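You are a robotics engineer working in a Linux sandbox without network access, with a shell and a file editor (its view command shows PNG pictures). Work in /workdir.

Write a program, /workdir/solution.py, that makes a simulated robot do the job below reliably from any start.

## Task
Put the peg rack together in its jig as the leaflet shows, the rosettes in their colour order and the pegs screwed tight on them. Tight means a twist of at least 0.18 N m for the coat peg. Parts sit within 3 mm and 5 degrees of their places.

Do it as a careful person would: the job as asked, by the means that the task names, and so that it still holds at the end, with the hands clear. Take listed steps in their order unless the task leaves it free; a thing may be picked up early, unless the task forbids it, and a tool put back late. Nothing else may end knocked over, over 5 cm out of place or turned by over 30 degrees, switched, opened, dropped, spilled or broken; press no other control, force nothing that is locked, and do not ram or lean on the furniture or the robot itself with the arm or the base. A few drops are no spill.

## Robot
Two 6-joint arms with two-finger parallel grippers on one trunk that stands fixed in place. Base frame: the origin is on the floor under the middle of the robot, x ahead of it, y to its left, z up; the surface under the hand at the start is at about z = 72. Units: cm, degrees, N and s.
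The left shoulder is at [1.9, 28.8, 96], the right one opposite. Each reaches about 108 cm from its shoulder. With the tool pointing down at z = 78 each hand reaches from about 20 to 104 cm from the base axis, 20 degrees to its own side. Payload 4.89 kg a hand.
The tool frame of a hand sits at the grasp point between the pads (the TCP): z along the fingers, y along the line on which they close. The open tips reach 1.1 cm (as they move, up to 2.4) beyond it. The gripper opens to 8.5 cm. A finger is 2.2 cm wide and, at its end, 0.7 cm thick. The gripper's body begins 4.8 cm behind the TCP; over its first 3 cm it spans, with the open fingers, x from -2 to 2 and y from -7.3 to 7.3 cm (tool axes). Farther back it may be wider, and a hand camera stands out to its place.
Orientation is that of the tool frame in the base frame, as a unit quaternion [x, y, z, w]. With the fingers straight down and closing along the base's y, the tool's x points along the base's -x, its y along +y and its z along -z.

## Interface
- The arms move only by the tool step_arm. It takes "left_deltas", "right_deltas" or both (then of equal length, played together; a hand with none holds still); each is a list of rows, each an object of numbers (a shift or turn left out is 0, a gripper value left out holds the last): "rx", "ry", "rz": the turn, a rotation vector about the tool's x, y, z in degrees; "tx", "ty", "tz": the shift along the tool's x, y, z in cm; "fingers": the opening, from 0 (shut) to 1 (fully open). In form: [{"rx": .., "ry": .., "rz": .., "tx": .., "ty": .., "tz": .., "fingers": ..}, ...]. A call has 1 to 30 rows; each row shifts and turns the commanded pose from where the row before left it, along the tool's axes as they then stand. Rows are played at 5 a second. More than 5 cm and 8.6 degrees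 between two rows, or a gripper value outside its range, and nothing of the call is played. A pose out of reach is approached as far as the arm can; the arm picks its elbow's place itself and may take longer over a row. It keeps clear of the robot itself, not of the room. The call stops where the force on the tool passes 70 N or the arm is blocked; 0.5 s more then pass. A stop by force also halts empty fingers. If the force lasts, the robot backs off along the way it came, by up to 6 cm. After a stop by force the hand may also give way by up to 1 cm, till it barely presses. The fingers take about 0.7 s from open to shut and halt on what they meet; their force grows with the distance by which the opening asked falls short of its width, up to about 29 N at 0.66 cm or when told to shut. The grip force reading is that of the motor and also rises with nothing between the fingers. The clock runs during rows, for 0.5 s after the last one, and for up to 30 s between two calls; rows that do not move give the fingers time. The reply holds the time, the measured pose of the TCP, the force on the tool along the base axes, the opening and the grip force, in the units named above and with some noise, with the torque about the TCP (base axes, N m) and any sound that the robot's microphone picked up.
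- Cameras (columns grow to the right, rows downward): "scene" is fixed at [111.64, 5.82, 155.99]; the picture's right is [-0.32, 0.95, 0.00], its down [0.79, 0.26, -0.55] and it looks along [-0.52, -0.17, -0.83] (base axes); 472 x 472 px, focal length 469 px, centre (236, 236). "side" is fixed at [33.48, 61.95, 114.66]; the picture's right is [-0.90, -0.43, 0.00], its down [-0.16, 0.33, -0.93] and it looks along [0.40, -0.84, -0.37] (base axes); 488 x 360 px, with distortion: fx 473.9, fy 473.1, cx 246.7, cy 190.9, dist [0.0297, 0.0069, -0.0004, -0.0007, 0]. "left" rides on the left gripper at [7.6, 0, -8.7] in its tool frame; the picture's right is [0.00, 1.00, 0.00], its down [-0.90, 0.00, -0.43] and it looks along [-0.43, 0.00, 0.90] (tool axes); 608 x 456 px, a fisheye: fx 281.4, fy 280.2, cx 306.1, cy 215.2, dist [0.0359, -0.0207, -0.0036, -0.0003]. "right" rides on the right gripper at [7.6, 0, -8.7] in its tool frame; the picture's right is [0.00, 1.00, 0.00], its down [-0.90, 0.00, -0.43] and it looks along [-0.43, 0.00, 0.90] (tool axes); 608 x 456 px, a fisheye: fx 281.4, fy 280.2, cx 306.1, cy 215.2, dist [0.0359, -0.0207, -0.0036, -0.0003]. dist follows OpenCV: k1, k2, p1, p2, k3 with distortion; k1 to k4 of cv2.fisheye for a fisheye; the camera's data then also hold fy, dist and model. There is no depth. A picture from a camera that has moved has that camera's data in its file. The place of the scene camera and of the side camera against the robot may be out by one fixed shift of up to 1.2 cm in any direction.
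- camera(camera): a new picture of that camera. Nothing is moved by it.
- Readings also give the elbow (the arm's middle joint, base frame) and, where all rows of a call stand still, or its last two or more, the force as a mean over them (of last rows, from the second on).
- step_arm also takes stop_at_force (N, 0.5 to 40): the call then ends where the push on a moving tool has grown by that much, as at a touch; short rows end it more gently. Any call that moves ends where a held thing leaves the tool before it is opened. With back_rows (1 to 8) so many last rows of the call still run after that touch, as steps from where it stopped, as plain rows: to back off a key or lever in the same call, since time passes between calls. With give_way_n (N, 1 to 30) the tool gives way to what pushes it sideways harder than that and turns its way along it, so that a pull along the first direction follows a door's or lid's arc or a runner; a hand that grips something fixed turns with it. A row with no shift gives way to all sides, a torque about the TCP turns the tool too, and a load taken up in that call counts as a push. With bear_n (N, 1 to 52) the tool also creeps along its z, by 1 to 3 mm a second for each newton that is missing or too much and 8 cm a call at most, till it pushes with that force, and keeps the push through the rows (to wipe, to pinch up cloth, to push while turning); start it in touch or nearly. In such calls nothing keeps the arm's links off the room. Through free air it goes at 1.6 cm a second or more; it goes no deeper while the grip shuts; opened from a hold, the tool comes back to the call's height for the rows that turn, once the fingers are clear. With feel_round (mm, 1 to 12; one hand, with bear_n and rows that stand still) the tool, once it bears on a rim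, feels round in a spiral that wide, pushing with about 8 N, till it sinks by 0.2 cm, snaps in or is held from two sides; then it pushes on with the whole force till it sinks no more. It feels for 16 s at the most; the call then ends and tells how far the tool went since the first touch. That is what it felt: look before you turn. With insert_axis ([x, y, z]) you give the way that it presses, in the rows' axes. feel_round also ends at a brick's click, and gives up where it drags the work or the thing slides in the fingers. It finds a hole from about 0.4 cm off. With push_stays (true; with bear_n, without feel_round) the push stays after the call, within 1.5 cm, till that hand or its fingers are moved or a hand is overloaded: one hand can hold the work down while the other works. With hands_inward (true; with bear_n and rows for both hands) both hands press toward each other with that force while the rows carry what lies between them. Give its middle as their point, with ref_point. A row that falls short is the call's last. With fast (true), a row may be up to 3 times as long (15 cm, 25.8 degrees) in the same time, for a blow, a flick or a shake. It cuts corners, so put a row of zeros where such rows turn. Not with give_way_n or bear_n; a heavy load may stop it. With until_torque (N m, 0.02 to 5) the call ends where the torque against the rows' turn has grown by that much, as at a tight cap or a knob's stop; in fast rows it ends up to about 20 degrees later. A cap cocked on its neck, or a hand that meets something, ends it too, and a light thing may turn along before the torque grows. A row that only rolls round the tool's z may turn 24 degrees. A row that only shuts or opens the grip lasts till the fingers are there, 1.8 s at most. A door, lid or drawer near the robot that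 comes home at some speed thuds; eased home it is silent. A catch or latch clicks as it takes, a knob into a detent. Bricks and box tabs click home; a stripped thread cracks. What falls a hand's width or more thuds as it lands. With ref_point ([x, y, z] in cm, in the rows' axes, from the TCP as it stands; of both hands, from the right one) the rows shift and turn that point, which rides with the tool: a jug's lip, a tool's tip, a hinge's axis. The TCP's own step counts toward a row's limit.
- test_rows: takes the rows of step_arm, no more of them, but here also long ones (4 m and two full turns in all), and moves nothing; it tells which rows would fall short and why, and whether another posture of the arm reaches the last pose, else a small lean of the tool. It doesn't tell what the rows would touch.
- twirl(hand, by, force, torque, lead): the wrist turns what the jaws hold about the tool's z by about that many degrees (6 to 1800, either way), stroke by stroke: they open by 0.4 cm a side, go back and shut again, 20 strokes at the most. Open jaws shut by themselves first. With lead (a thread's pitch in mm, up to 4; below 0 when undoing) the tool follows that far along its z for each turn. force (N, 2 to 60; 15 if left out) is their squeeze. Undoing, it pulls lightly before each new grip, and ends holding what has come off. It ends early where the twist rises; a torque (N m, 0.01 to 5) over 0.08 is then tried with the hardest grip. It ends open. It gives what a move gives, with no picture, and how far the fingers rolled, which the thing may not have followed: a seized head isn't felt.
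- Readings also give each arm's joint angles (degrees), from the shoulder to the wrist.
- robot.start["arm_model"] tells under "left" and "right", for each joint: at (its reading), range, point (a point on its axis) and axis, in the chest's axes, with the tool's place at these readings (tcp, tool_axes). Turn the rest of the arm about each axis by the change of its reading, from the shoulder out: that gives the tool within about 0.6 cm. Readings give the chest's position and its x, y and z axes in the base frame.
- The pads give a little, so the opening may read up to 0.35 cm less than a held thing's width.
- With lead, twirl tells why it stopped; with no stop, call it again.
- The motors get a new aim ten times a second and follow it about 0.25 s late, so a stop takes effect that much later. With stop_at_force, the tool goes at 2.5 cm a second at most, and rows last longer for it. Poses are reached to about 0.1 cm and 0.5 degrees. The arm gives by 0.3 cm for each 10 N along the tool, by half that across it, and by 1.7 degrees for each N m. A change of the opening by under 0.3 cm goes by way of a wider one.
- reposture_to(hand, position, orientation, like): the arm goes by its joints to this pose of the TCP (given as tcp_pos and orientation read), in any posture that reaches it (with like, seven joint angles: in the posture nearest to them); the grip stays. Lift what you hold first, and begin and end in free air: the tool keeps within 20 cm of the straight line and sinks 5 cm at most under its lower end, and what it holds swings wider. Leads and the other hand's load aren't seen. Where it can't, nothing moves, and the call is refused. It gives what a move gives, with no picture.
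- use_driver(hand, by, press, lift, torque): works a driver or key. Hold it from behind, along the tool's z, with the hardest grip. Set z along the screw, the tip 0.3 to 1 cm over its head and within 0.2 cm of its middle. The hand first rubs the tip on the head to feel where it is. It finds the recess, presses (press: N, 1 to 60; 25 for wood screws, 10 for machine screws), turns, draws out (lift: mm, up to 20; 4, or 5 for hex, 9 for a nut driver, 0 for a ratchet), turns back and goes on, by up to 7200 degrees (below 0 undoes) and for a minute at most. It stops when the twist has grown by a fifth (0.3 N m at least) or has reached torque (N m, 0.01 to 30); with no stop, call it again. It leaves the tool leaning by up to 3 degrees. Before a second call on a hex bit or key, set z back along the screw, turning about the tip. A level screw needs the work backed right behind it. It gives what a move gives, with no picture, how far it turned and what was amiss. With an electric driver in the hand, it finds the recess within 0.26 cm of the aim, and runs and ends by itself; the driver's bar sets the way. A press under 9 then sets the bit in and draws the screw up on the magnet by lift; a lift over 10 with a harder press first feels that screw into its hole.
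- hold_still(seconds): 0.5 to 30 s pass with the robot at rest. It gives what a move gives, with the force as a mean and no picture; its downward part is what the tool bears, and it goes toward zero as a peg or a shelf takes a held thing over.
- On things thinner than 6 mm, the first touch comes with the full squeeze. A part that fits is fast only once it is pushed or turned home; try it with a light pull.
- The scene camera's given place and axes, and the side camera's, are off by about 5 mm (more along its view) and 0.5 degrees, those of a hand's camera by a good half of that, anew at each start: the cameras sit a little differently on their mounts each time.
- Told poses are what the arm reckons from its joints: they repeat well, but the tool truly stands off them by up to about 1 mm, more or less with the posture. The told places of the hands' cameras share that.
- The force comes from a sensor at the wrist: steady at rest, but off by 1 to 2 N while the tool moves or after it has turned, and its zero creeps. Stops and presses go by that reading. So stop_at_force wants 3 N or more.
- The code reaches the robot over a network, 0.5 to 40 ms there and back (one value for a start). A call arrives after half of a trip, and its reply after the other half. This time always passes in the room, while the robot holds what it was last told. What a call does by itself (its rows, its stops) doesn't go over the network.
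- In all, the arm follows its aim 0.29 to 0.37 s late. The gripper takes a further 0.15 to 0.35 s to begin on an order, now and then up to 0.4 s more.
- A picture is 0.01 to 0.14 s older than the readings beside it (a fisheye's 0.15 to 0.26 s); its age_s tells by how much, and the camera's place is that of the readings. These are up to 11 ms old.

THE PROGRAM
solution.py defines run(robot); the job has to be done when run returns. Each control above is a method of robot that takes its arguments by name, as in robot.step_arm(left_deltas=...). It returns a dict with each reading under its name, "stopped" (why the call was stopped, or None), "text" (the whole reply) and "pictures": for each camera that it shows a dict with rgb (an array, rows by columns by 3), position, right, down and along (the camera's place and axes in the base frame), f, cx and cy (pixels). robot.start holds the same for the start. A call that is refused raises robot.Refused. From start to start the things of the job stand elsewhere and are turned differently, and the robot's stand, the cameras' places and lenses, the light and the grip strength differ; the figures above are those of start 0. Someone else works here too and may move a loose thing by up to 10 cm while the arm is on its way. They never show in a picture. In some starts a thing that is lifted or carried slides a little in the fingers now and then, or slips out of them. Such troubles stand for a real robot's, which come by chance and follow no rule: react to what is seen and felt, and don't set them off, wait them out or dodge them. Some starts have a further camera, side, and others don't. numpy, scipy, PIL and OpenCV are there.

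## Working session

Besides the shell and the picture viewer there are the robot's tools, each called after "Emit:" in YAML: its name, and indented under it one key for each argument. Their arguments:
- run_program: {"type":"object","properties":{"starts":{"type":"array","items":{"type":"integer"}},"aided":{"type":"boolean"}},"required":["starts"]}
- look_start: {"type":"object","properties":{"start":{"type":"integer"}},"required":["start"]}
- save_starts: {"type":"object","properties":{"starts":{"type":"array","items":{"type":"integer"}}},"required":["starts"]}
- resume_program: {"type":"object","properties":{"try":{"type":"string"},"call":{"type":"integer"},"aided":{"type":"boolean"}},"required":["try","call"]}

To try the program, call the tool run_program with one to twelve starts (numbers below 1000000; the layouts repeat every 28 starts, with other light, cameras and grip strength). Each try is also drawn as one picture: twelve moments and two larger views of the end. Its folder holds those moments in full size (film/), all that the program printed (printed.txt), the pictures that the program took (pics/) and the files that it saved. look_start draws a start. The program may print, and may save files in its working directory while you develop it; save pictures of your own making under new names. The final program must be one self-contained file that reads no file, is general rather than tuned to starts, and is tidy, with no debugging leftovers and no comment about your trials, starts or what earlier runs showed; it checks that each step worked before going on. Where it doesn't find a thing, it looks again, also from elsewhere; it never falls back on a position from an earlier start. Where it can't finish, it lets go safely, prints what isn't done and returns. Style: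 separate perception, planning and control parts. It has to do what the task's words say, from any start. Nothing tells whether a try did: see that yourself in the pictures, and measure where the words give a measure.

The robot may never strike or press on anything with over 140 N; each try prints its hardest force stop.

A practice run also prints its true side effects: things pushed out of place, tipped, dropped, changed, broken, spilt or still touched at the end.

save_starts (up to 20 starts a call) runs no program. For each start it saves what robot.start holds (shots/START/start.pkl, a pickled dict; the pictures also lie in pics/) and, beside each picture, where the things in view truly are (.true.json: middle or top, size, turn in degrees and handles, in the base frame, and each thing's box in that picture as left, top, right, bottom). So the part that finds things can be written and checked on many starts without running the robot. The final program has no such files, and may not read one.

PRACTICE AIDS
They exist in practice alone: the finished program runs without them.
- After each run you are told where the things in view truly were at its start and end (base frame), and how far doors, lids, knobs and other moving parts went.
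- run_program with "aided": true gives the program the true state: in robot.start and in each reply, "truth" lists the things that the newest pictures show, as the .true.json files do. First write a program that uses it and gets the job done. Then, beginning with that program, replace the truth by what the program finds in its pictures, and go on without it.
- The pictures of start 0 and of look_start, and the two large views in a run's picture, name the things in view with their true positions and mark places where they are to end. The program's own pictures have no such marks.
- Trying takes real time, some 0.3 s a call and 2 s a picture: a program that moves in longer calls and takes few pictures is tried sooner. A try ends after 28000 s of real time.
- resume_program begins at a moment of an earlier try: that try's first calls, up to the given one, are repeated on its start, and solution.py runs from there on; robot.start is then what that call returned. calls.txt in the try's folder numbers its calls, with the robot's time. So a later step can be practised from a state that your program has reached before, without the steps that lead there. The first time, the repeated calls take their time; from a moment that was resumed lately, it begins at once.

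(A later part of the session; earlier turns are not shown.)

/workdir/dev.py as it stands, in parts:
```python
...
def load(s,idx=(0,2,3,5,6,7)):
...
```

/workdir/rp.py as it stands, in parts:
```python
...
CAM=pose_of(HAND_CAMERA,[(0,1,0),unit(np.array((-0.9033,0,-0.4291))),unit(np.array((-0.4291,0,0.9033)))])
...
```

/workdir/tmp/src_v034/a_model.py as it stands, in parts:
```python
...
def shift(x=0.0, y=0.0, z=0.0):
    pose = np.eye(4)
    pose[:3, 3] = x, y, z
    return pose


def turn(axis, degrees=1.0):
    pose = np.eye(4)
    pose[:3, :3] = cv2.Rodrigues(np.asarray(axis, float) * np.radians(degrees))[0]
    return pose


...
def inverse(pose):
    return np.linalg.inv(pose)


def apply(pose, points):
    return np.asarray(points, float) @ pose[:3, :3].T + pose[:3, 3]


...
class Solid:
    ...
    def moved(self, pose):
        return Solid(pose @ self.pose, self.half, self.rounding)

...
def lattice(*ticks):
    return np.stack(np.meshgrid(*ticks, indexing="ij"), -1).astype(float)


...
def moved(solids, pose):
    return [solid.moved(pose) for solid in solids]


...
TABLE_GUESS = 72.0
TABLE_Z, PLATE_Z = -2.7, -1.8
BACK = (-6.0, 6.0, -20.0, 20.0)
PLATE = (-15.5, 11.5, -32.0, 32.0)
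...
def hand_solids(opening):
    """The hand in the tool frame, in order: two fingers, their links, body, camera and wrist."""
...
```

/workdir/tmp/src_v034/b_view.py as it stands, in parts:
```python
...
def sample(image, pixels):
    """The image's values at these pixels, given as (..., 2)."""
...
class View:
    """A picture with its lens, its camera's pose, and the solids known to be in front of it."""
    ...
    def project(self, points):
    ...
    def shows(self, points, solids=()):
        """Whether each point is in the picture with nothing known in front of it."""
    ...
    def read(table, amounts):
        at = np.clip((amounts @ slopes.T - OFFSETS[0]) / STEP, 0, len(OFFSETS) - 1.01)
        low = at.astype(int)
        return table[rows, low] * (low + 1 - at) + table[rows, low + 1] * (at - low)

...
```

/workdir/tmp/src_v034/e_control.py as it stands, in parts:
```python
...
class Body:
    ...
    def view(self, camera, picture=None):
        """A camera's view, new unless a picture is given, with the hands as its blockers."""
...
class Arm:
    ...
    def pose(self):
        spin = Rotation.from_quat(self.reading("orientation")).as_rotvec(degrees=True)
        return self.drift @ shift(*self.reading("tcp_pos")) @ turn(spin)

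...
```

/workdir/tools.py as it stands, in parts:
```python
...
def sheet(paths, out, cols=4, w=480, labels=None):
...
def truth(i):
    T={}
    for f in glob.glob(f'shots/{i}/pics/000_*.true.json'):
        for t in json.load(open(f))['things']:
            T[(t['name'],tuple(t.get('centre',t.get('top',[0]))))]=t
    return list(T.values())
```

Emit:
run_program:
  starts: [1053,1056,1058,1032,1033,1034,1035,1036]

```text
start 1053: the program ran to its end; ended at 596 s after 292 calls; force stops 0; side effects: none; picture: runs/034_start1053/film.png
truly, at the start (base frame, cm): red rosette middle [69.5, 34.0, 74.3], turned -90.0 degrees; yellow rosette middle [57.5, 34.0, 74.3], turned -90.0 degrees; green rosette middle [75.5, 34.0, 74.3], turned -90.0 degrees; blue rosette middle [63.5, 34.0, 74.3], turned -90.0 degrees; shelf bracket middle [56.5, 16.0, 76.5], turned -90.0 degrees; shelf bracket middle [56.5, 7.0, 76.5], turned -90.0 degrees; shelf bracket middle [56.5, -2.0, 76.5], turned -90.0 degrees; rack shelf middle [78.3, 7.0, 77.1], turned -90.0 degrees; coat peg middle [53.3, -23.2, 75.7], turned 64.0 degrees; coat peg middle [60.7, -17.0, 75.7], turned 6.0 degrees; coat peg middle [56.0, -14.2, 75.7], turned 179.0 degrees; coat peg middle [76.0, -17.9, 75.7], turned 19.0 degrees; sanding block middle [80.0, 46.5, 73.5], turned -2.0 degrees; small scrubbing brush middle [79.5, 54.3, 73.7], turned 2.0 degrees; rack back middle [68.5, 7.0, 74.7], turned -90.0 degrees; rack leaflet middle [90.7, 16.3, 86.2], turned -88.0 degrees
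truly, at the end (base frame, cm): red rosette middle [65.8, 20.6, 75.1], turned -90.0 degrees; yellow rosette middle [65.8, 12.5, 75.1], turned -91.0 degrees; green rosette middle [65.8, 1.5, 75.1], turned -91.0 degrees; blue rosette middle [65.8, -6.5, 75.1], turned -91.0 degrees; shelf bracket middle [69.8, 25.0, 76.9], turned 0.0 degrees; shelf bracket middle [69.8, 7.0, 76.9], turned 0.0 degrees; shelf bracket middle [69.8, -11.0, 76.9], turned 0.0 degrees; rack shelf middle [72.7, 7.1, 77.5], turned -90.0 degrees; coat peg middle [65.8, -6.5, 78.3], turned 48.0 degrees; coat peg middle [65.8, 12.5, 78.3], turned -9.0 degrees; coat peg middle [65.8, 20.5, 78.3], turned 162.0 degrees; coat peg middle [65.8, 1.5, 78.3], turned -27.0 degrees; sanding block middle [80.0, 46.5, 73.5], turned -2.0 degrees; small scrubbing brush middle [79.5, 54.3, 73.7], turned 2.0 degrees; tin of wax middle [80.5, -43.0, 74.0], turned -90.0 degrees; rack back middle [68.6, 7.0, 74.7], turned -90.0 degrees
A peg is screwed on with 0.28 N m.
A peg is screwed on with 0.28 N m.
A peg is screwed on with 0.28 N m.
A peg is screwed on with 0.28 N m.
The rack is assembled.

start 1056: the program ran to its end; ended at 693 s after 352 calls; force stops 0; side effects: none; picture: runs/034_start1056/film.png
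truly, at the start (base frame, cm): red rosette middle [84.5, 19.0, 74.3], turned -90.0 degrees; yellow rosette middle [72.5, 19.0, 74.3], turned -90.0 degrees; green rosette middle [90.5, 19.0, 74.3], turned -90.0 degrees; blue rosette middle [78.5, 19.0, 74.3], turned -90.0 degrees; shelf bracket middle [71.5, 1.0, 76.5], turned -90.0 degrees; shelf bracket middle [71.5, -8.0, 76.5], turned -90.0 degrees; shelf bracket middle [71.5, -17.0, 76.5], turned -90.0 degrees; rack shelf middle [93.3, -8.0, 77.1], turned -90.0 degrees; coat peg middle [72.2, -31.6, 75.7], turned -132.0 degrees; coat peg middle [88.6, -42.8, 73.2], turned -144.0 degrees; coat peg middle [70.5, -25.5, 75.7], turned 26.0 degrees; coat peg middle [90.5, -35.0, 75.7], turned -90.0 degrees
truly, at the end (base frame, cm): red rosette middle [80.8, 5.5, 75.1], turned -92.0 degrees; yellow rosette middle [80.7, -2.4, 75.1], turned -91.0 degrees; green rosette middle [80.7, -13.4, 75.1], turned -91.0 degrees; blue rosette middle [80.8, -21.4, 75.1], turned -88.0 degrees; shelf bracket middle [84.7, 10.0, 76.9], turned 0.0 degrees; shelf bracket middle [84.7, -26.0, 76.9], turned 0.0 degrees; shelf bracket middle [84.7, -8.0, 76.9], turned 0.0 degrees; rack shelf middle [87.7, -8.0, 77.5], turned -90.0 degrees; coat peg middle [80.7, -2.5, 78.3], turned -147.0 degrees; coat peg middle [80.7, -21.5, 78.3], turned 95.0 degrees; coat peg middle [80.7, 5.5, 78.3], turned -21.0 degrees; coat peg middle [80.7, -13.5, 78.3], turned -106.0 degrees; sanding block middle [95.0, 31.5, 73.5], turned -2.0 degrees; small scrubbing brush middle [94.5, 39.3, 73.7], turned 2.0 degrees; rack back middle [83.5, -8.0, 74.7], turned -90.0 degrees; tin of wax middle [95.5, -58.0, 74.0], turned -90.0 degrees
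A peg is screwed on with 0.28 N m.
A peg is screwed on with 0.28 N m.
A peg is screwed on with 0.28 N m.
A peg is screwed on with 0.26 N m.
The rack is assembled.

start 1058: the program ran to its end; ended at 25 s after 7 calls; force stops 0; side effects: none; picture: runs/034_start1058/film.png
truly, at the start (base frame, cm): red rosette middle [64.5, 34.0, 74.3], turned -90.0 degrees; yellow rosette middle [52.5, 34.0, 74.3], turned -90.0 degrees; green rosette middle [70.5, 34.0, 74.3], turned -90.0 degrees; blue rosette middle [58.5, 34.0, 74.3], turned -90.0 degrees; shelf bracket middle [51.5, 16.0, 76.5], turned -90.0 degrees; shelf bracket middle [51.5, 7.0, 76.5], turned -90.0 degrees; shelf bracket middle [51.5, -2.0, 76.5], turned -90.0 degrees; rack shelf middle [73.3, 7.0, 77.1], turned -90.0 degrees; coat peg middle [50.9, -15.4, 75.7], turned 76.0 degrees; coat peg middle [53.5, -20.9, 75.7], turned 38.0 degrees; coat peg middle [65.7, -23.6, 75.7], turned -32.0 degrees; coat peg middle [79.2, -11.7, 74.8], turned -2.0 degrees; sanding block middle [75.0, 46.5, 73.5], turned -2.0 degrees; small scrubbing brush middle [74.5, 54.3, 73.7], turned 2.0 degrees; rack back middle [63.5, 7.0, 74.7], turned -90.0 degrees; rack jig middle [61.5, 7.0, 73.3], turned -90.0 degrees
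truly, at the end (base frame, cm): red rosette middle [64.5, 34.0, 74.3], turned -90.0 degrees; yellow rosette middle [52.5, 34.0, 74.3], turned -90.0 degrees; green rosette middle [70.5, 34.0, 74.3], turned -90.0 degrees; blue rosette middle [58.5, 34.0, 74.3], turned -90.0 degrees; shelf bracket middle [51.5, 16.0, 76.5], turned -90.0 degrees; shelf bracket middle [51.5, 7.0, 76.5], turned -90.0 degrees; shelf bracket middle [51.5, -2.0, 76.5], turned -90.0 degrees; rack shelf middle [73.3, 7.0, 77.1], turned -90.0 degrees; coat peg middle [50.9, -15.4, 75.7], turned 76.0 degrees; coat peg middle [53.5, -20.9, 75.7], turned 38.0 degrees; coat peg middle [65.7, -23.6, 75.7], turned -32.0 degrees; coat peg middle [79.2, -11.7, 74.8], turned -2.0 degrees; mist bottle middle [106.9, 38.1, 96.6], turned -91.0 degrees; polishing cloth middle [90.4, -23.9, 72.1], its own corners [[76.6, -28.0, 72.1], [77.0, -28.2, 72.3], [93.2, -10.3, 72.3], [93.0, -10.2, 72.1]], 52% lying open; rack leaflet middle [92.1, 16.8, 86.2], turned -90.0 degrees; sanding block middle [75.0, 46.5, 73.5], turned -2.0 degrees
Giving up: the left hand finds no place to look from.
Not done: no part is fitted.

start 1032: the program ran to its end; ended at 695 s after 351 calls; force stops 0; side effects: none; picture: runs/034_start1032/film.png
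truly, at the start (base frame, cm): red rosette middle [84.5, 24.0, 74.3], turned -90.0 degrees; yellow rosette middle [72.5, 24.0, 74.3], turned -90.0 degrees; green rosette middle [90.5, 24.0, 74.3], turned -90.0 degrees; blue rosette middle [78.5, 24.0, 74.3], turned -90.0 degrees; shelf bracket middle [71.5, 6.0, 76.5], turned -90.0 degrees; shelf bracket middle [71.5, -3.0, 76.5], turned -90.0 degrees; shelf bracket middle [71.5, -12.0, 76.5], turned -90.0 degrees; rack shelf middle [93.3, -3.0, 77.1], turned -90.0 degrees; coat peg middle [73.4, -33.9, 75.7], turned -54.0 degrees; coat peg middle [83.6, -36.0, 74.8], turned 111.0 degrees; coat peg middle [73.0, -26.8, 75.7], turned 177.0 degrees; coat peg middle [92.6, -30.9, 75.7], turned -45.0 degrees; rack back middle [83.5, -3.0, 74.7], turned -90.0 degrees; rack jig middle [81.5, -3.0, 73.3], turned -90.0 degrees
truly, at the end (base frame, cm): red rosette middle [80.8, 10.4, 75.1], turned -91.0 degrees; yellow rosette middle [80.8, 2.4, 75.1], turned -92.0 degrees; green rosette middle [80.7, -8.5, 75.1], turned -91.0 degrees; blue rosette middle [80.8, -16.5, 75.1], turned -105.0 degrees; shelf bracket middle [84.8, 15.0, 76.9], turned 0.0 degrees; shelf bracket middle [84.7, -21.1, 76.9], turned 0.0 degrees; shelf bracket middle [84.7, -3.0, 76.9], turned 0.0 degrees; rack shelf middle [87.7, -3.1, 77.5], turned -90.0 degrees; coat peg middle [80.7, -8.6, 78.3], turned -69.0 degrees; coat peg middle [80.7, -16.6, 78.3], turned 95.0 degrees; coat peg middle [80.8, 10.4, 78.3], turned 163.0 degrees; coat peg middle [80.8, 2.4, 78.3], turned -58.0 degrees; sanding block middle [95.0, 36.5, 73.5], turned -2.0 degrees; small scrubbing brush middle [94.5, 44.3, 73.7], turned 2.0 degrees; tin of wax middle [95.5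, -53.0, 74.0], turned -90.0 degrees; rack back middle [83.5, -3.1, 74.7], turned -90.0 degrees
A peg is screwed on with 0.26 N m.
A peg is screwed on with 0.26 N m.
A peg is screwed on with 0.26 N m.
A peg is screwed on with 0.22 N m.
The rack is assembled.

start 1033: the program ran to its end; ended at 626 s after 306 calls; force stops 0; side effects: none; picture: runs/034_start1033/film.png
truly, at the start (base frame, cm): red rosette middle [69.5, 34.0, 74.3], turned -90.0 degrees; yellow rosette middle [57.5, 34.0, 74.3], turned -90.0 degrees; green rosette middle [75.5, 34.0, 74.3], turned -90.0 degrees; blue rosette middle [63.5, 34.0, 74.3], turned -90.0 degrees; shelf bracket middle [56.5, 16.0, 76.5], turned -90.0 degrees; shelf bracket middle [56.5, 7.0, 76.5], turned -90.0 degrees; shelf bracket middle [56.5, -2.0, 76.5], turned -90.0 degrees; rack shelf middle [78.3, 7.0, 77.1], turned -90.0 degrees; coat peg middle [53.4, -14.9, 75.7], turned -117.0 degrees; coat peg middle [58.9, -10.5, 75.7], turned 82.0 degrees; coat peg middle [62.7, -24.9, 75.7], turned 40.0 degrees; coat peg middle [73.1, -15.8, 75.7], turned 82.0 degrees; sanding block middle [80.0, 46.5, 73.5], turned -2.0 degrees; rack back middle [68.5, 7.0, 74.7], turned -90.0 degrees; rack jig middle [66.5, 7.0, 73.3], turned -90.0 degrees; small scrubbing brush middle [79.5, 54.3, 73.7], turned 2.0 degrees
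truly, at the end (base frame, cm): red rosette middle [65.8, 20.5, 75.1], turned -92.0 degrees; yellow rosette middle [65.8, 12.5, 75.1], turned -93.0 degrees; green rosette middle [65.7, 1.6, 75.1], turned -104.0 degrees; blue rosette middle [65.8, -6.4, 75.1], turned -90.0 degrees; shelf bracket middle [69.8, 25.0, 76.9], turned 0.0 degrees; shelf bracket middle [69.7, -11.0, 76.9], turned 0.0 degrees; shelf bracket middle [69.7, 7.0, 76.9], turned 0.0 degrees; rack shelf middle [72.7, 7.1, 77.5], turned -90.0 degrees; coat peg middle [65.7, 1.6, 78.3], turned -134.0 degrees; coat peg middle [65.8, 20.6, 78.3], turned 97.0 degrees; coat peg middle [65.7, -6.4, 78.3], turned 25.0 degrees; coat peg middle [65.8, 12.6, 78.3], turned 65.0 degrees; sanding block middle [80.0, 46.5, 73.5], turned -2.0 degrees; small scrubbing brush middle [79.5, 54.3, 73.7], turned 2.0 degrees; tin of wax middle [80.5, -43.0, 74.0], turned -90.0 degrees; rack back middle [68.5, 7.1, 74.7], turned -90.0 degrees
A peg is screwed on with 0.28 N m.
A peg is screwed on with 0.26 N m.
A peg is screwed on with 0.28 N m.
A peg is screwed on with 0.28 N m.
The rack is assembled.

start 1034: the program ran to its end; ended at 107 s after 50 calls; force stops 0; side effects: none; picture: runs/034_start1034/film.png
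truly, at the start (base frame, cm): red rosette middle [64.5, 24.0, 74.3], turned -90.0 degrees; yellow rosette middle [52.5, 24.0, 74.3], turned -90.0 degrees; green rosette middle [70.5, 24.0, 74.3], turned -90.0 degrees; blue rosette middle [58.5, 24.0, 74.3], turned -90.0 degrees; shelf bracket middle [51.5, 6.0, 76.5], turned -90.0 degrees; shelf bracket middle [51.5, -3.0, 76.5], turned -90.0 degrees; shelf bracket middle [51.5, -12.0, 76.5], turned -90.0 degrees; rack shelf middle [73.3, -3.0, 77.1], turned -90.0 degrees; coat peg middle [59.0, -32.7, 75.7], turned 70.0 degrees; coat peg middle [47.0, -24.1, 74.8], turned 121.0 degrees; coat peg middle [66.2, -37.1, 73.5], turned -12.0 degrees; coat peg middle [72.4, -27.7, 75.7], turned -80.0 degrees; sanding block middle [75.0, 36.5, 73.5], turned -2.0 degrees; rack back middle [63.5, -3.0, 74.7], turned -90.0 degrees; rack jig middle [61.5, -3.0, 73.3], turned -90.0 degrees; small scrubbing brush middle [74.5, 44.3, 73.7], turned 2.0 degrees
truly, at the end (base frame, cm): red rosette middle [64.5, 24.0, 74.3], turned -90.0 degrees; yellow rosette middle [52.5, 24.0, 74.3], turned -90.0 degrees; green rosette middle [70.5, 24.0, 74.3], turned -90.0 degrees; blue rosette middle [58.5, 24.0, 74.3], turned -90.0 degrees; shelf bracket middle [51.5, 6.0, 76.5], turned -90.0 degrees; shelf bracket middle [51.5, -3.0, 76.5], turned -90.0 degrees; shelf bracket middle [51.5, -12.0, 76.5], turned -90.0 degrees; rack shelf middle [73.3, -3.0, 77.1], turned -90.0 degrees; coat peg middle [59.0, -32.7, 75.7], turned 70.0 degrees; coat peg middle [47.0, -24.1, 74.8], turned 121.0 degrees; coat peg middle [66.2, -37.1, 73.5], turned -12.0 degrees; coat peg middle [72.4, -27.7, 75.7], turned -80.0 degrees; sanding block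 middle [75.0, 36.5, 73.5], turned -2.0 degrees; small scrubbing brush middle [74.5, 44.3, 73.7], turned 2.0 degrees; tin of wax middle [75.5, -53.0, 74.0], turned -90.0 degrees; rack back middle [63.5, -3.0, 74.7], turned -90.0 degrees
truly, parts that move: mist button slides from 0 (shut) to 5 (open) mm: -0 at the start, -0 to -0 on the way, -0 at the end
Giving up: the leaflet is not to be seen.
Not done: no part is fitted.

start 1035: the program ran to its end; ended at 604 s after 311 calls; force stops 0; side effects: none; picture: runs/034_start1035/film.png
truly, at the start (base frame, cm): red rosette middle [74.5, 29.0, 74.3], turned -90.0 degrees; yellow rosette middle [62.5, 29.0, 74.3], turned -90.0 degrees; green rosette middle [80.5, 29.0, 74.3], turned -90.0 degrees; blue rosette middle [68.5, 29.0, 74.3], turned -90.0 degrees; shelf bracket middle [61.5, 11.0, 76.5], turned -90.0 degrees; shelf bracket middle [61.5, 2.0, 76.5], turned -90.0 degrees; shelf bracket middle [61.5, -7.0, 76.5], turned -90.0 degrees; rack shelf middle [83.3, 2.0, 77.1], turned -90.0 degrees; coat peg middle [66.6, -32.8, 73.2], turned 14.0 degrees; coat peg middle [67.9, -22.8, 75.7], turned 8.0 degrees; coat peg middle [63.0, -19.9, 75.7], turned -2.0 degrees; coat peg middle [82.0, -29.5, 75.7], turned 168.0 degrees; rack jig middle [71.5, 2.0, 73.3], turned -90.0 degrees; rack back middle [73.5, 2.0, 74.7], turned -90.0 degrees; sanding block middle [85.0, 41.5, 73.5], turned -2.0 degrees; small scrubbing brush middle [84.5, 49.3, 73.7], turned 2.0 degrees
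truly, at the end (base frame, cm): red rosette middle [70.7, 15.5, 75.1], turned -93.0 degrees; yellow rosette middle [70.7, 7.5, 75.1], turned -92.0 degrees; green rosette middle [70.8, -3.5, 75.1], turned -91.0 degrees; blue rosette middle [70.8, -11.5, 75.1], turned -90.0 degrees; shelf bracket middle [74.6, 20.0, 76.9], turned 1.0 degrees; shelf bracket middle [74.8, -16.0, 76.9], turned 0.0 degrees; shelf bracket middle [74.7, 2.0, 76.9], turned 0.0 degrees; rack shelf middle [77.6, 2.1, 77.5], turned -90.0 degrees; coat peg middle [70.7, -11.5, 78.3], turned -71.0 degrees; coat peg middle [70.7, 7.5, 78.3], turned -6.0 degrees; coat peg middle [70.7, 15.5, 78.3], turned -16.0 degrees; coat peg middle [70.7, -3.5, 78.3], turned 153.0 degrees; sanding block middle [85.0, 41.5, 73.5], turned -2.0 degrees; small scrubbing brush middle [84.5, 49.3, 73.7], turned 2.0 degrees; tin of wax middle [85.5, -48.0, 74.0], turned -90.0 degrees; rack back middle [73.5, 2.0, 74.7], turned -90.0 degrees
truly, parts that move: mist button slides from 0 (shut) to 5 (open) mm: -0 at the start, -0 to -0 on the way, -0 at the end
A peg is screwed on with 0.28 N m.
A peg is screwed on with 0.28 N m.
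A peg is screwed on with 0.28 N m.
A peg is screwed on with 0.28 N m.
The rack is assembled.

start 1036: the program ran to its end; ended at 664 s after 334 calls; force stops 0; side effects: none; picture: runs/034_start1036/film.png
truly, at the start (base frame, cm): red rosette middle [74.5, 19.0, 74.3], turned -90.0 degrees; yellow rosette middle [62.5, 19.0, 74.3], turned -90.0 degrees; green rosette middle [80.5, 19.0, 74.3], turned -90.0 degrees; blue rosette middle [68.5, 19.0, 74.3], turned -90.0 degrees; shelf bracket middle [61.5, 1.0, 76.5], turned -90.0 degrees; shelf bracket middle [61.5, -8.0, 76.5], turned -90.0 degrees; shelf bracket middle [61.5, -17.0, 76.5], turned -90.0 degrees; rack shelf middle [83.3, -8.0, 77.1], turned -90.0 degrees; coat peg middle [61.7, -39.5, 75.7], turned 100.0 degrees; coat peg middle [74.9, -36.6, 75.7], turned -34.0 degrees; coat peg middle [56.7, -31.6, 74.8], turned 90.0 degrees; coat peg middle [82.1, -33.5, 75.7], turned -86.0 degrees; rack jig middle [71.5, -8.0, 73.3], turned -90.0 degrees; rack back middle [73.5, -8.0, 74.7], turned -90.0 degrees
truly, at the end (base frame, cm): red rosette middle [70.7, 5.6, 75.1], turned -90.0 degrees; yellow rosette middle [70.7, -2.4, 75.1], turned -90.0 degrees; green rosette middle [70.6, -13.5, 75.1], turned -90.0 degrees; blue rosette middle [70.6, -21.5, 75.1], turned -89.0 degrees; shelf bracket middle [74.7, 10.1, 76.9], turned 0.0 degrees; shelf bracket middle [74.7, -7.9, 76.9], turned 0.0 degrees; shelf bracket middle [74.7, -25.9, 76.9], turned 0.0 degrees; rack shelf middle [77.6, -7.9, 77.5], turned -90.0 degrees; coat peg middle [70.7, -13.4, 78.3], turned 83.0 degrees; coat peg middle [70.7, -21.4, 78.3], turned 80.0 degrees; coat peg middle [70.7, 5.6,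 78.3], turned 75.0 degrees; coat peg middle [70.7, -2.4, 78.3], turned -132.0 degrees; sanding block middle [85.0, 31.5, 73.5], turned -2.0 degrees; small scrubbing brush middle [84.5, 39.3, 73.7], turned 2.0 degrees; tin of wax middle [85.5, -58.0, 74.0], turned -90.0 degrees; rack back middle [73.5, -7.9, 74.7], turned -90.0 degrees
truly, parts that move: mist button slides from 0 (shut) to 5 (open) mm: -0 at the start, -0 to -0 on the way, -0 at the end
A peg is screwed on with 0.28 N m.
Trouble: the peg slipped out of the fingers.
A peg is screwed on with 0.28 N m.
A peg is screwed on with 0.26 N m.
A peg is screwed on with 0.28 N m.
The rack is assembled.
```

```bash
cd /workdir && ls runs/034_start1058/pics runs/034_start1034/pics | tr '\n' ' ' | sed 's/[0-9]*_[a-z]*.json//g'; echo; cat runs/034_start1058/calls.txt; cat rp.py; cat dev.py; sed -n 336,400p src/d_plan.py; ls shots | wc -l; python - <<'E'
import cv2,glob,numpy as np
F=sorted(glob.glob('runs/034_start1058/pics/*.png'))
I=[cv2.resize(cv2.imread(f),(400,320)) for f in F]
for i,f in zip(I,F): cv2.putText(i,f.split('/')[-1],(5,15),0,0.5,(0,255,255))
while len(I)%4: I.append(I[0]*0)
cv2.imwrite('tmp/m1058.png',np.vstack([np.hstack(I[i:i+4]) for i in range(0,len(I),4)]))
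E
```

```text
runs/034_start1034/pics:  000_left.png  000_right.png  000_scene.png  000_side.png  003_left.png  004_right.png  006_left.png  007_right.png  010_left.png  011_right.png  013_left.png  014_right.png  017_left.png  018_right.png  026_left.png  027_right.png  029_left.png  030_right.png  032_left.png  033_right.png  036_left.png  037_right.png  039_left.png  040_right.png  043_left.png  044_right.png  046_left.png  047_right.png  050_left.png  051_right.png  053_left.png  054_right.png  057_left.png  058_right.png  runs/034_start1058/pics:  000_left.png  000_right.png  000_scene.png  000_side.png  003_left.png  004_right.png  006_left.png  007_right.png 
1 17.9 s step_arm
2 17.9 s camera
3 18.0 s camera
4 21.2 s step_arm
5 21.2 s camera
6 21.3 s camera
7 24.7 s step_arm
# offline replay of the first survey of a run from its pics/ (any build): stock(run) -> bench, views
exec(open('dev.py').read())
import json, os
from PIL import Image
CAM=pose_of(HAND_CAMERA,[(0,1,0),unit(np.array((-0.9033,0,-0.4291))),unit(np.array((-0.4291,0,0.9033)))])
def pic(run,name):
    d=json.load(open(f'runs/{run}/pics/{name}.json')); d['rgb']=np.array(Image.open(f'runs/{run}/pics/{name}.png').convert('RGB')); return d
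def names(run): return sorted(f[:-4] for f in os.listdir(f'runs/{run}/pics') if f.endswith('png') and not f.startswith('000'))
def pair(run,a,b,widths=(8.5,8.5)):
    vs=[View(pic(run,a)),View(pic(run,b))]
    for v in vs:
        for w,wd in zip(vs,widths):
            s=moved(hand_solids(wd),w.pose@inverse(CAM)); v.blockers+=s[:-2] if w is v else s
    return vs
def stock(run):
    N=names(run)[:10]; own={'left':[],'right':[]}
    for a,b in zip(N[::2],N[1::2]):
        l,r=pair(run,a,b); own['left'].append(l); own['right'].append(r)
    views=own['left']+own['right']
    bench=Bench(find_jig(views)); bench.rack[2,3]=74.7
    for v in views: v.wood=bench.wood_tone(v)
    mounts={h:shift() for h in own}
    for _ in range(2):
        fits={h:fit_jig(o,bench,(0.35,0.35,0.35,0.5,0.5,0.5),(0.8,0.8,0,0,0,1.2)) for h,o in own.items()}
        for h in own: mounts[h]=mounts[h]@fits[h][0]
        one,two=fits['left'][1],fits['right'][1]; ap=inverse(one)@two
        bench.rack=one@nudge(np.r_[ap[:3,3],turn_vector(ap)]/2)
    sh=Part(SHELF,'wood',bench.rack@shift(SHELF_GROOVE_X,0,PLATE_Z)); bench.parts=[sh]
    return bench,views,mounts
import glob,pickle,time,sys,json
for _f in sorted(glob.glob('src/[a-y]_*.py')): exec(compile(open(_f).read(),_f,'exec'))
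from tools import sheet,truth
from cam import save,bright,grid
np.set_printoptions(precision=2,suppress=True,linewidth=200)
def toolpose(p):
    return shift(*p['tcp'])@turn(Rotation.from_quat(p['quat']).as_rotvec(degrees=True))
def mkview(p):
    v=View(p); v.tool=toolpose(p); v.blockers=moved(hand_solids(p.get('w',8.5))[:-2],v.tool); v.hand=p['hand']; return v
def draw(v,pts,s=2,im=None,col=(0,255,255)):
    if im is None: im=cv2.resize(bright(v.rgb,.75),None,fx=s,fy=s,interpolation=cv2.INTER_CUBIC)
    for u in v.project(pts): cv2.circle(im,tuple(np.int32(np.clip((u+.5)*s-.5,-99,9999)*16)),10,col,-1,cv2.LINE_AA,4)
    return im
def ortho(v,F,xr,yr,z,res):
    P=lattice(np.arange(xr[1],xr[0],-1/res),np.arange(yr[1],yr[0],-1/res),[z])[:,:,0]
    return np.clip(sample(v.rgb,v.project(apply(F,P))),0,255).astype(np.uint8)

def six(T): return np.r_[T[:3,3],turn_vector(T)]
def note(*a,quiet=False):
    if not quiet: print(*[round(x,2) if isinstance(x,float) else x for x in a])
def tparts(T):
    out=[]
    for t in T:
        c=np.array(t.get('centre',[0,0,0]),float);n=t['name']
        if n=='coat peg':
            if t['tilt']<5: out.append(Part(PEG,'peg',shift(*c)@shift(z=-2.8)))
            else: out.append(Part(PEG,'peg',shift(*c)@turn(X,t['tilt'])@shift(z=-2.8)))
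        elif 'rosette' in n: out.append(Part(ROSETTE,n.split()[0],shift(*c)@shift(z=-.4)))
        elif 'bracket' in n: out.append(Part(BRACKET,'ply',shift(*c)@turn(Z,-90)@shift(z=-3.6)))
        elif n=='rack shelf': out.append(Part(SHELF,'wood',shift(*c)@shift(z=-4.2)))
    return out
def load(s,idx=(0,2,3,5,6,7)):
    D=pickle.load(open(f'runs/006_start{s}/shots.pkl','rb')); B=shift(*D['c'][:2],74.7)
    V=[mkview(p) for i,p in enumerate(D['shots']) if i//2 in idx]
    b=Bench(B@nudge([.6,-.5,0,0,0,1]))
    for v in V: v.wood=b.wood_tone(v)
    R=[]
    for h in ('left','right'):
        m,r,sup=fit_jig([v for v in V if v.hand==h],b,(.35,.35,.35,.5,.5,.5),(.8,.8,0,0,0,1.2)); R.append(six(inverse(B)@r))
        print(s,h,six(m),R[-1],round(sup,2))
    b.rack=B@nudge(np.mean(R,0))
    return b,V,tparts(truth(s%28))
def crop(v,part,b,pose=None,size=250,half=None,solids=None):
    pose=part.pose if pose is None else pose
    P,T=outline(part.shape,pose,v.pose[:3,3]); ok=v.shows(P,b.solids(but=[part]) if solids is None else solids)
    if ok.sum()<25: return None
    uv=v.project(P); c=(uv.min(0)+uv.max(0))/2; h=half or (uv.max(0)-uv.min(0)).max()/2+8; s=size/2/h
    im=cv2.warpAffine(bright(v.rgb,.8),np.array([[s,0,size/2-s*c[0]],[0,s,size/2-s*c[1]]]),(size,size),flags=cv2.INTER_CUBIC)
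    sup=probe(v,P,T,part.colour,[np.eye(4)])[1][:,len(OFFSETS)//2]
    for u,k,o in zip(uv,sup,ok):
        cv2.circle(im,tuple(np.int32(((u-c)*s+size/2)*16)),14,(0,0,0) if not o else (0,255,0) if k>.35 else (0,80,255) if k>.15 else (255,0,0),-1,cv2.LINE_AA,4)
    return im[...,::-1].copy()
NOM=shift(7.62,0,-8.68)@turn(Y,-25.5)@turn(Z,90)
def mk2(p,w=8.5):
    v=View(p); v.tool=v.pose@inverse(NOM); v.blockers=moved(hand_solids(w)[:-2],v.tool); return v
SH={s.name:s for s in (ROSETTE,PEG,BRACKET,SHELF,LEAFLET)}
def logof(run): return pickle.load(open(f'runs/{run}/log.pkl','rb'))
def entry(e):
    b=Bench(e['rack'],[Part(SH[n],c,p,f) for n,c,p,f in e['parts']]); v=None
    if e['view']:
        w=e['view']; v=View({**w['lens'],'rgb':cv2.imdecode(w['png'],1)}); v.pose=w['pose']; v.wood=w['wood']; v.blockers=[Solid(*s) for s in w['blockers']]
    return b,v
def overlay(b,v,s=2):
    im=None
    for p in b.parts:
        if p.pose is not None:
            P,_=outline(p.shape,p.pose,v.pose[:3,3]); im=draw(v,P[v.shows(P,b.solids(but=[p]))],s,im)
    for r,z in((BACK,0),(PLATE,PLATE_Z)):
        P=apply(b.rack,rim(r,z,.8)[0]); im=draw(v,P[v.shows(P,b.solids())],s,im,(255,0,255))
    return draw(v,apply(b.rack,[(STUD_X,y,STUD_TOP) for y in STUD_YS]),s,im,(255,0,0))
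    def route(self, hand, start, end, opening, load=None, stride=4.0):
        """The poses of the lowest way to `end` on which the hand and its load keep clear."""
        chain = self.chains[hand]
        points = np.concatenate(hand_skin(round(opening, 1)))
        if load:
            points = np.vstack([points, apply(inverse(start) @ load.pose, load.shape.skin)])
        solids = self.bench.solids(but=[load])
        first, last = chain.solve(start), chain.solve(end)
        if last is None:
            raise Trouble(f"the {hand} hand does not reach that far")
        roll = 0.0 if first is None else chain.roll_sign * (last[-1] - first[-1])
        for height in min(start[2, 3], end[2, 3]) + np.arange(0, 30, 1.0):
            up, over = (shift(z=max(0.0, height - pose[2, 3])) @ pose for pose in (start, end))
            if all(clearance(apply(pose, points), solids, 1.2) >= 1.2
                   for pose in between(up, over, 1.5, roll)):
                return (between(start, up, stride) + between(up, over, stride, roll)
                        + between(over, end, stride / 2))
        raise Trouble(f"there is no clear way for the {hand} hand")

    def viewpoint(self, hand, x, y, z, yaw=0.0, pitch=0.0):
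        """A pose to look from, given in the rack's frame; drawn toward the robot if need be."""
        pose = self.bench.rack @ shift(x, y, z) @ turn(Z, yaw) @ turn(Y, -pitch) @ DOWN
        homeward = unit((self.chains[hand].points[0] - pose[:3, 3]) * (1, 1, 0))
        for back in range(0, 60, 3):
            if self.risk(hand, shift(*back * homeward) @ pose, FULL_OPENING) < 1.0:
                return shift(*back * homeward) @ pose
        raise Trouble(f"the {hand} hand finds no place to look from")

    def standby(self, hand, tools, x=-11.0):
        """Where an idle hand is clear of the other hand at these poses, and faces the last one."""
        side, tools = SIDES[hand], [inverse(self.bench.rack) @ tool for tool in tools]
        taken = max(side * apply(tool, -back * Z)[1] for tool in tools for back in (0, 25))
        y = side * max(taken + 18, 0)
        facing = np.degrees(np.arctan2(tools[-1][1, 3] - y, tools[-1][0, 3] - x))
        return self.viewpoint(hand, x, y, 12, facing, 36)

    def lookout(self, hand, tool, width, part):
        """From where the idle hand best sees a part that the other hand holds."""
        solids = self.bench.solids(but=[part]) + moved(hand_solids(width), tool)

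        def merit(pose):
            eye = apply(pose, HAND_CAMERA)
            points, _ = outline(part.shape, part.pose, eye)
            hidden = np.any([solid.hides(eye, points) for solid in solids], 0).mean()
            return abs(unit(eye - tool[:3, 3]) @ tool[:3, 1]) - hidden

        x = apply(inverse(self.bench.rack), tool[:3, 3])[0]
        poses = [self.standby(hand, [tool], max(x - back, PLATE[0])) for back in (0, 5, 12)]
        return max(poses, key=merit)
28
```

View /workdir/tmp/m1058.png

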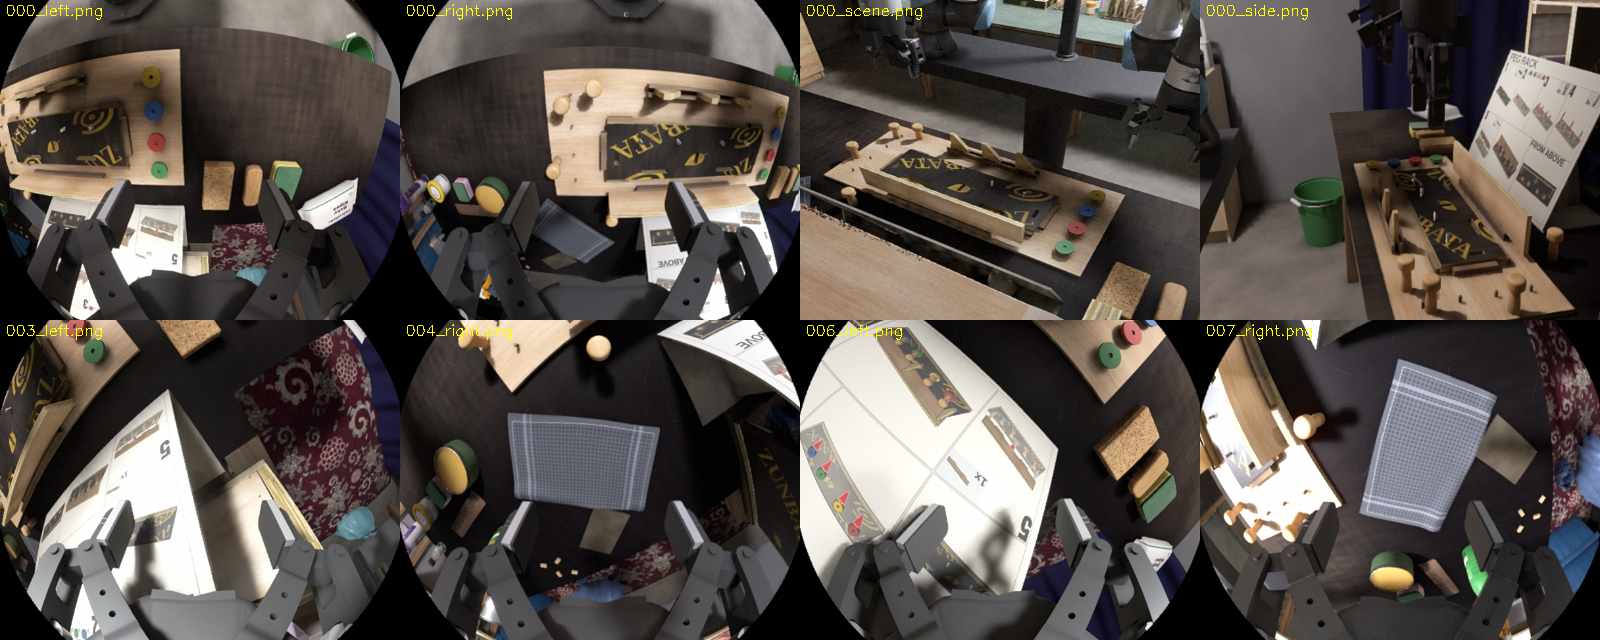

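Emit:
save_starts:
  starts: [1058,1034,2000,2001,2002,2003,2004,2005,2006,2007,2008,2009,2010,2011,2012,2013,2014,2015,2016,2017]

```text
shots/1058: start.pkl, pics/000_scene.true.json, pics/000_right.true.json, pics/000_left.true.json, pics/000_side.true.json
shots/1034: start.pkl, pics/000_scene.true.json, pics/000_right.true.json, pics/000_left.true.json, pics/000_side.true.json
shots/2000: start.pkl, pics/000_scene.true.json, pics/000_right.true.json, pics/000_left.true.json, pics/000_side.true.json
shots/2001: start.pkl, pics/000_scene.true.json, pics/000_right.true.json, pics/000_left.true.json, pics/000_side.true.json
shots/2002: start.pkl, pics/000_scene.true.json, pics/000_right.true.json, pics/000_left.true.json, pics/000_side.true.json
shots/2003: start.pkl, pics/000_scene.true.json, pics/000_right.true.json, pics/000_left.true.json, pics/000_side.true.json
shots/2004: start.pkl, pics/000_scene.true.json, pics/000_right.true.json, pics/000_left.true.json, pics/000_side.true.json
shots/2005: start.pkl, pics/000_scene.true.json, pics/000_right.true.json, pics/000_left.true.json, pics/000_side.true.json
shots/2006: start.pkl, pics/000_scene.true.json, pics/000_right.true.json, pics/000_left.true.json, pics/000_side.true.json
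shots/2007: start.pkl, pics/000_scene.true.json, pics/000_right.true.json, pics/000_left.true.json, pics/000_side.true.json
shots/2008: start.pkl, pics/000_scene.true.json, pics/000_right.true.json, pics/000_left.true.json, pics/000_side.true.json
shots/2009: start.pkl, pics/000_scene.true.json, pics/000_right.true.json, pics/000_left.true.json, pics/000_side.true.json
shots/2010: start.pkl, pics/000_scene.true.json, pics/000_right.true.json, pics/000_left.true.json, pics/000_side.true.json
shots/2011: start.pkl, pics/000_scene.true.json, pics/000_right.true.json, pics/000_left.true.json, pics/000_side.true.json
shots/2012: start.pkl, pics/000_scene.true.json, pics/000_right.true.json, pics/000_left.true.json, pics/000_side.true.json
shots/2013: start.pkl, pics/000_scene.true.json, pics/000_right.true.json, pics/000_left.true.json, pics/000_side.true.json
shots/2014: start.pkl, pics/000_scene.true.json, pics/000_right.true.json, pics/000_left.true.json, pics/000_side.true.json
shots/2015: start.pkl, pics/000_scene.true.json, pics/000_right.true.json, pics/000_left.true.json, pics/000_side.true.json
shots/2016: start.pkl, pics/000_scene.true.json, pics/000_right.true.json, pics/000_left.true.json, pics/000_side.true.json
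shots/2017: start.pkl, pics/000_scene.true.json, pics/000_right.true.json, pics/000_left.true.json, pics/000_side.true.json
```

```bash
cd /workdir; cat tools.py | head -30; ls shots/1058 shots/1058/pics; cat runs/034_start1058/pics/000_left.json | tr -d ' \n'; echo; df -h . | tail -1
```

```text
import cv2, numpy as np, pickle, json, glob, os
def up(path, s, out, box=None):
    im=cv2.imread(path)
    if box: im=im[box[1]:box[3],box[0]:box[2]]
    cv2.imwrite(out, cv2.resize(im,None,fx=s,fy=s,interpolation=cv2.INTER_CUBIC))
def sheet(paths, out, cols=4, w=480, labels=None):
    ims=[]
    for i,p in enumerate(paths):
        im=cv2.imread(p) if isinstance(p,str) else p
        s=w/im.shape[1]
        im=cv2.resize(im,None,fx=s,fy=s,interpolation=cv2.INTER_AREA if s<1 else cv2.INTER_CUBIC)
        if labels: cv2.putText(im,str(labels[i]),(5,20),0,0.7,(0,255,255),2)
        ims.append(im)
    h=max(i.shape[0] for i in ims)
    rows=(len(ims)+cols-1)//cols
    S=np.zeros((rows*h,cols*w,3),np.uint8)
    for i,im in enumerate(ims):
        S[(i//cols)*h:(i//cols)*h+im.shape[0],(i%cols)*w:(i%cols)*w+min(w,im.shape[1])]=im[:,:w]
    cv2.imwrite(out,S)
def truth(i):
    T={}
    for f in glob.glob(f'shots/{i}/pics/000_*.true.json'):
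        for t in json.load(open(f))['things']:
            T[(t['name'],tuple(t.get('centre',t.get('top',[0]))))]=t
    return list(T.values())
shots/1058:
pics
start.pkl

shots/1058/pics:
000_left.json
000_left.png
000_left.true.json
000_right.json
000_right.png
000_right.true.json
000_scene.json
000_scene.png
000_scene.true.json
000_side.json
000_side.png
000_side.true.json
{"position":[50.42,42.31,107.67],"right":[-0.0026,1.0,0.0015],"down":[0.9032,0.0018,0.4292],"along":[0.4292,0.0025,-0.9032],"f":281.4,"cx":306.1,"cy":215.2,"fy":280.2,"dist":[0.0359,-0.0207,-0.0036,-0.0003],"model":"fisheye","age_s":0.208}
/dev/vda        252G   11G   72G  13% /
```

```bash
cd /workdir && cat > js.py <<'E'
# test set of start pictures
exec(open('rp.py').read())
def picf(path):
    d=json.load(open(path+'.json')); d['rgb']=np.array(Image.open(path+'.png').convert('RGB')); return d
def all_starts():
    S={}
    for d in glob.glob('runs/*_start*')+glob.glob('shots/*'):
        s=int(d.split('start')[-1].split('/')[-1])
        if os.path.exists(d+'/pics/000_left.png') and os.path.exists(d+'/pics/000_scene.png') and (s not in S or d<S[s] or d.startswith('shots')) and not S.get(s,'').startswith('shots'): S[s]=d
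    return dict(sorted(S.items()))
def start_views(d):
    V={c:View(picf(f'{d}/pics/000_{c}')) for c in('scene','left','right','side') if os.path.exists(f'{d}/pics/000_{c}.png')}
    for c,v in V.items():
        for h in('left','right'):
            s=moved(hand_solids(8.5),V[h].pose@inverse(CAM)); v.blockers+=s[:-2] if h==c else s
    return V
def true_rack(s):
    for t in truth(s%28):
        if t['name']=='rack back': return shift(*t['centre'][:2],74.7)
        if t['name']=='red rosette': return shift(t['centre'][0]-1,t['centre'][1]-27,74.7)
        if t['name']=='rack shelf': return shift(t['centre'][0]-9.8,t['centre'][1],74.7)
E
cat > t_j.py <<'E'
exec(open('js.py').read())
def scores(views,T):
    def covered(rectangle, cells, margin=0.0):
        low, high = np.reshape(rectangle, (2, 2)).T
        return ((cells[..., :2] > low - margin) & (cells[..., :2] < high + margin)).all(-1)
    cells = lattice(np.arange(-18.25, 10, 0.5), np.arange(-36.25, 36.5, 0.5), [0])[:, :, 0]
    pattern = np.float32(covered(PLATE, cells) & ~covered(BACK, cells))
    area = lattice(np.arange(-60, 60, 0.5), np.arange(-80, 80, 0.5), [PLATE_Z / 2])[:, :, 0]
    good,bad=(0,None),(0,None)
    for yaw in range(-60, 61, 6):
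        frame = shift(70, 0, TABLE_GUESS - TABLE_Z) @ turn(Z, yaw)
        points = apply(frame, area)
        seen = np.array([view.shows(points) for view in views])
        light = np.array([sample(view.rgb[..., 0] - view.rgb[..., 2] / 2, view.project(points)) for view in views])
        plan = np.float32(np.sqrt(np.abs((light * seen).sum(0) / (seen.sum(0) + 0.01))))
        if yaw==0: P0=plan
        M=cv2.matchTemplate(plan, pattern, cv2.TM_CCOEFF_NORMED)
        c=apply(frame,area[:M.shape[0],:M.shape[1]]-cells[0,0]); near=np.linalg.norm(c[...,:2]-T[:2,3],axis=-1)<8
        if near.any(): good=max(good,(M[near].max(),yaw),key=lambda a:a[0])
        i=np.argmax(np.where(near,-1,M)); bad=max(bad,(M.flat[i],yaw,c.reshape(-1,3)[i]),key=lambda a:a[0])
    return good,bad,P0
S=all_starts(); print(len(S)); I=[]
for s in (1058,1034,1030,2000,2001,2002):
    g,b,P=scores(list(start_views(S[s]).values()),true_rack(s)); print(s,g,b); I.append(cv2.cvtColor(np.uint8(np.clip(P*20,0,255)),cv2.COLOR_GRAY2BGR))
sheet(I,'tmp/o.png',3,480)
E
python t_j.py
```

```text
160
1058 (np.float32(0.64462453), 0) (np.float32(1.0), -42, array([134.8 ,  -0.14,  73.8 ]))
1034 (np.float32(0.69011885), 0) (np.float32(0.38791525), 0, array([ 63.25, -11.25,  73.8 ]))
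1030 (np.float32(0.6783899), 0) (np.float32(0.38693246), 0, array([62.75, 29.25, 73.8 ]))
2000 (np.float32(0.67502284), 0) (np.float32(0.33282647), -18, array([71.27, -0.15, 73.8 ]))
2001 (np.float32(0.7203425), 0) (np.float32(0.3602365), 6, array([44.53, 34.28, 73.8 ]))
2002 (np.float32(0.75007284), 0) (np.float32(0.42903423), 6, array([ 41.56, -28.38,  73.8 ]))
```

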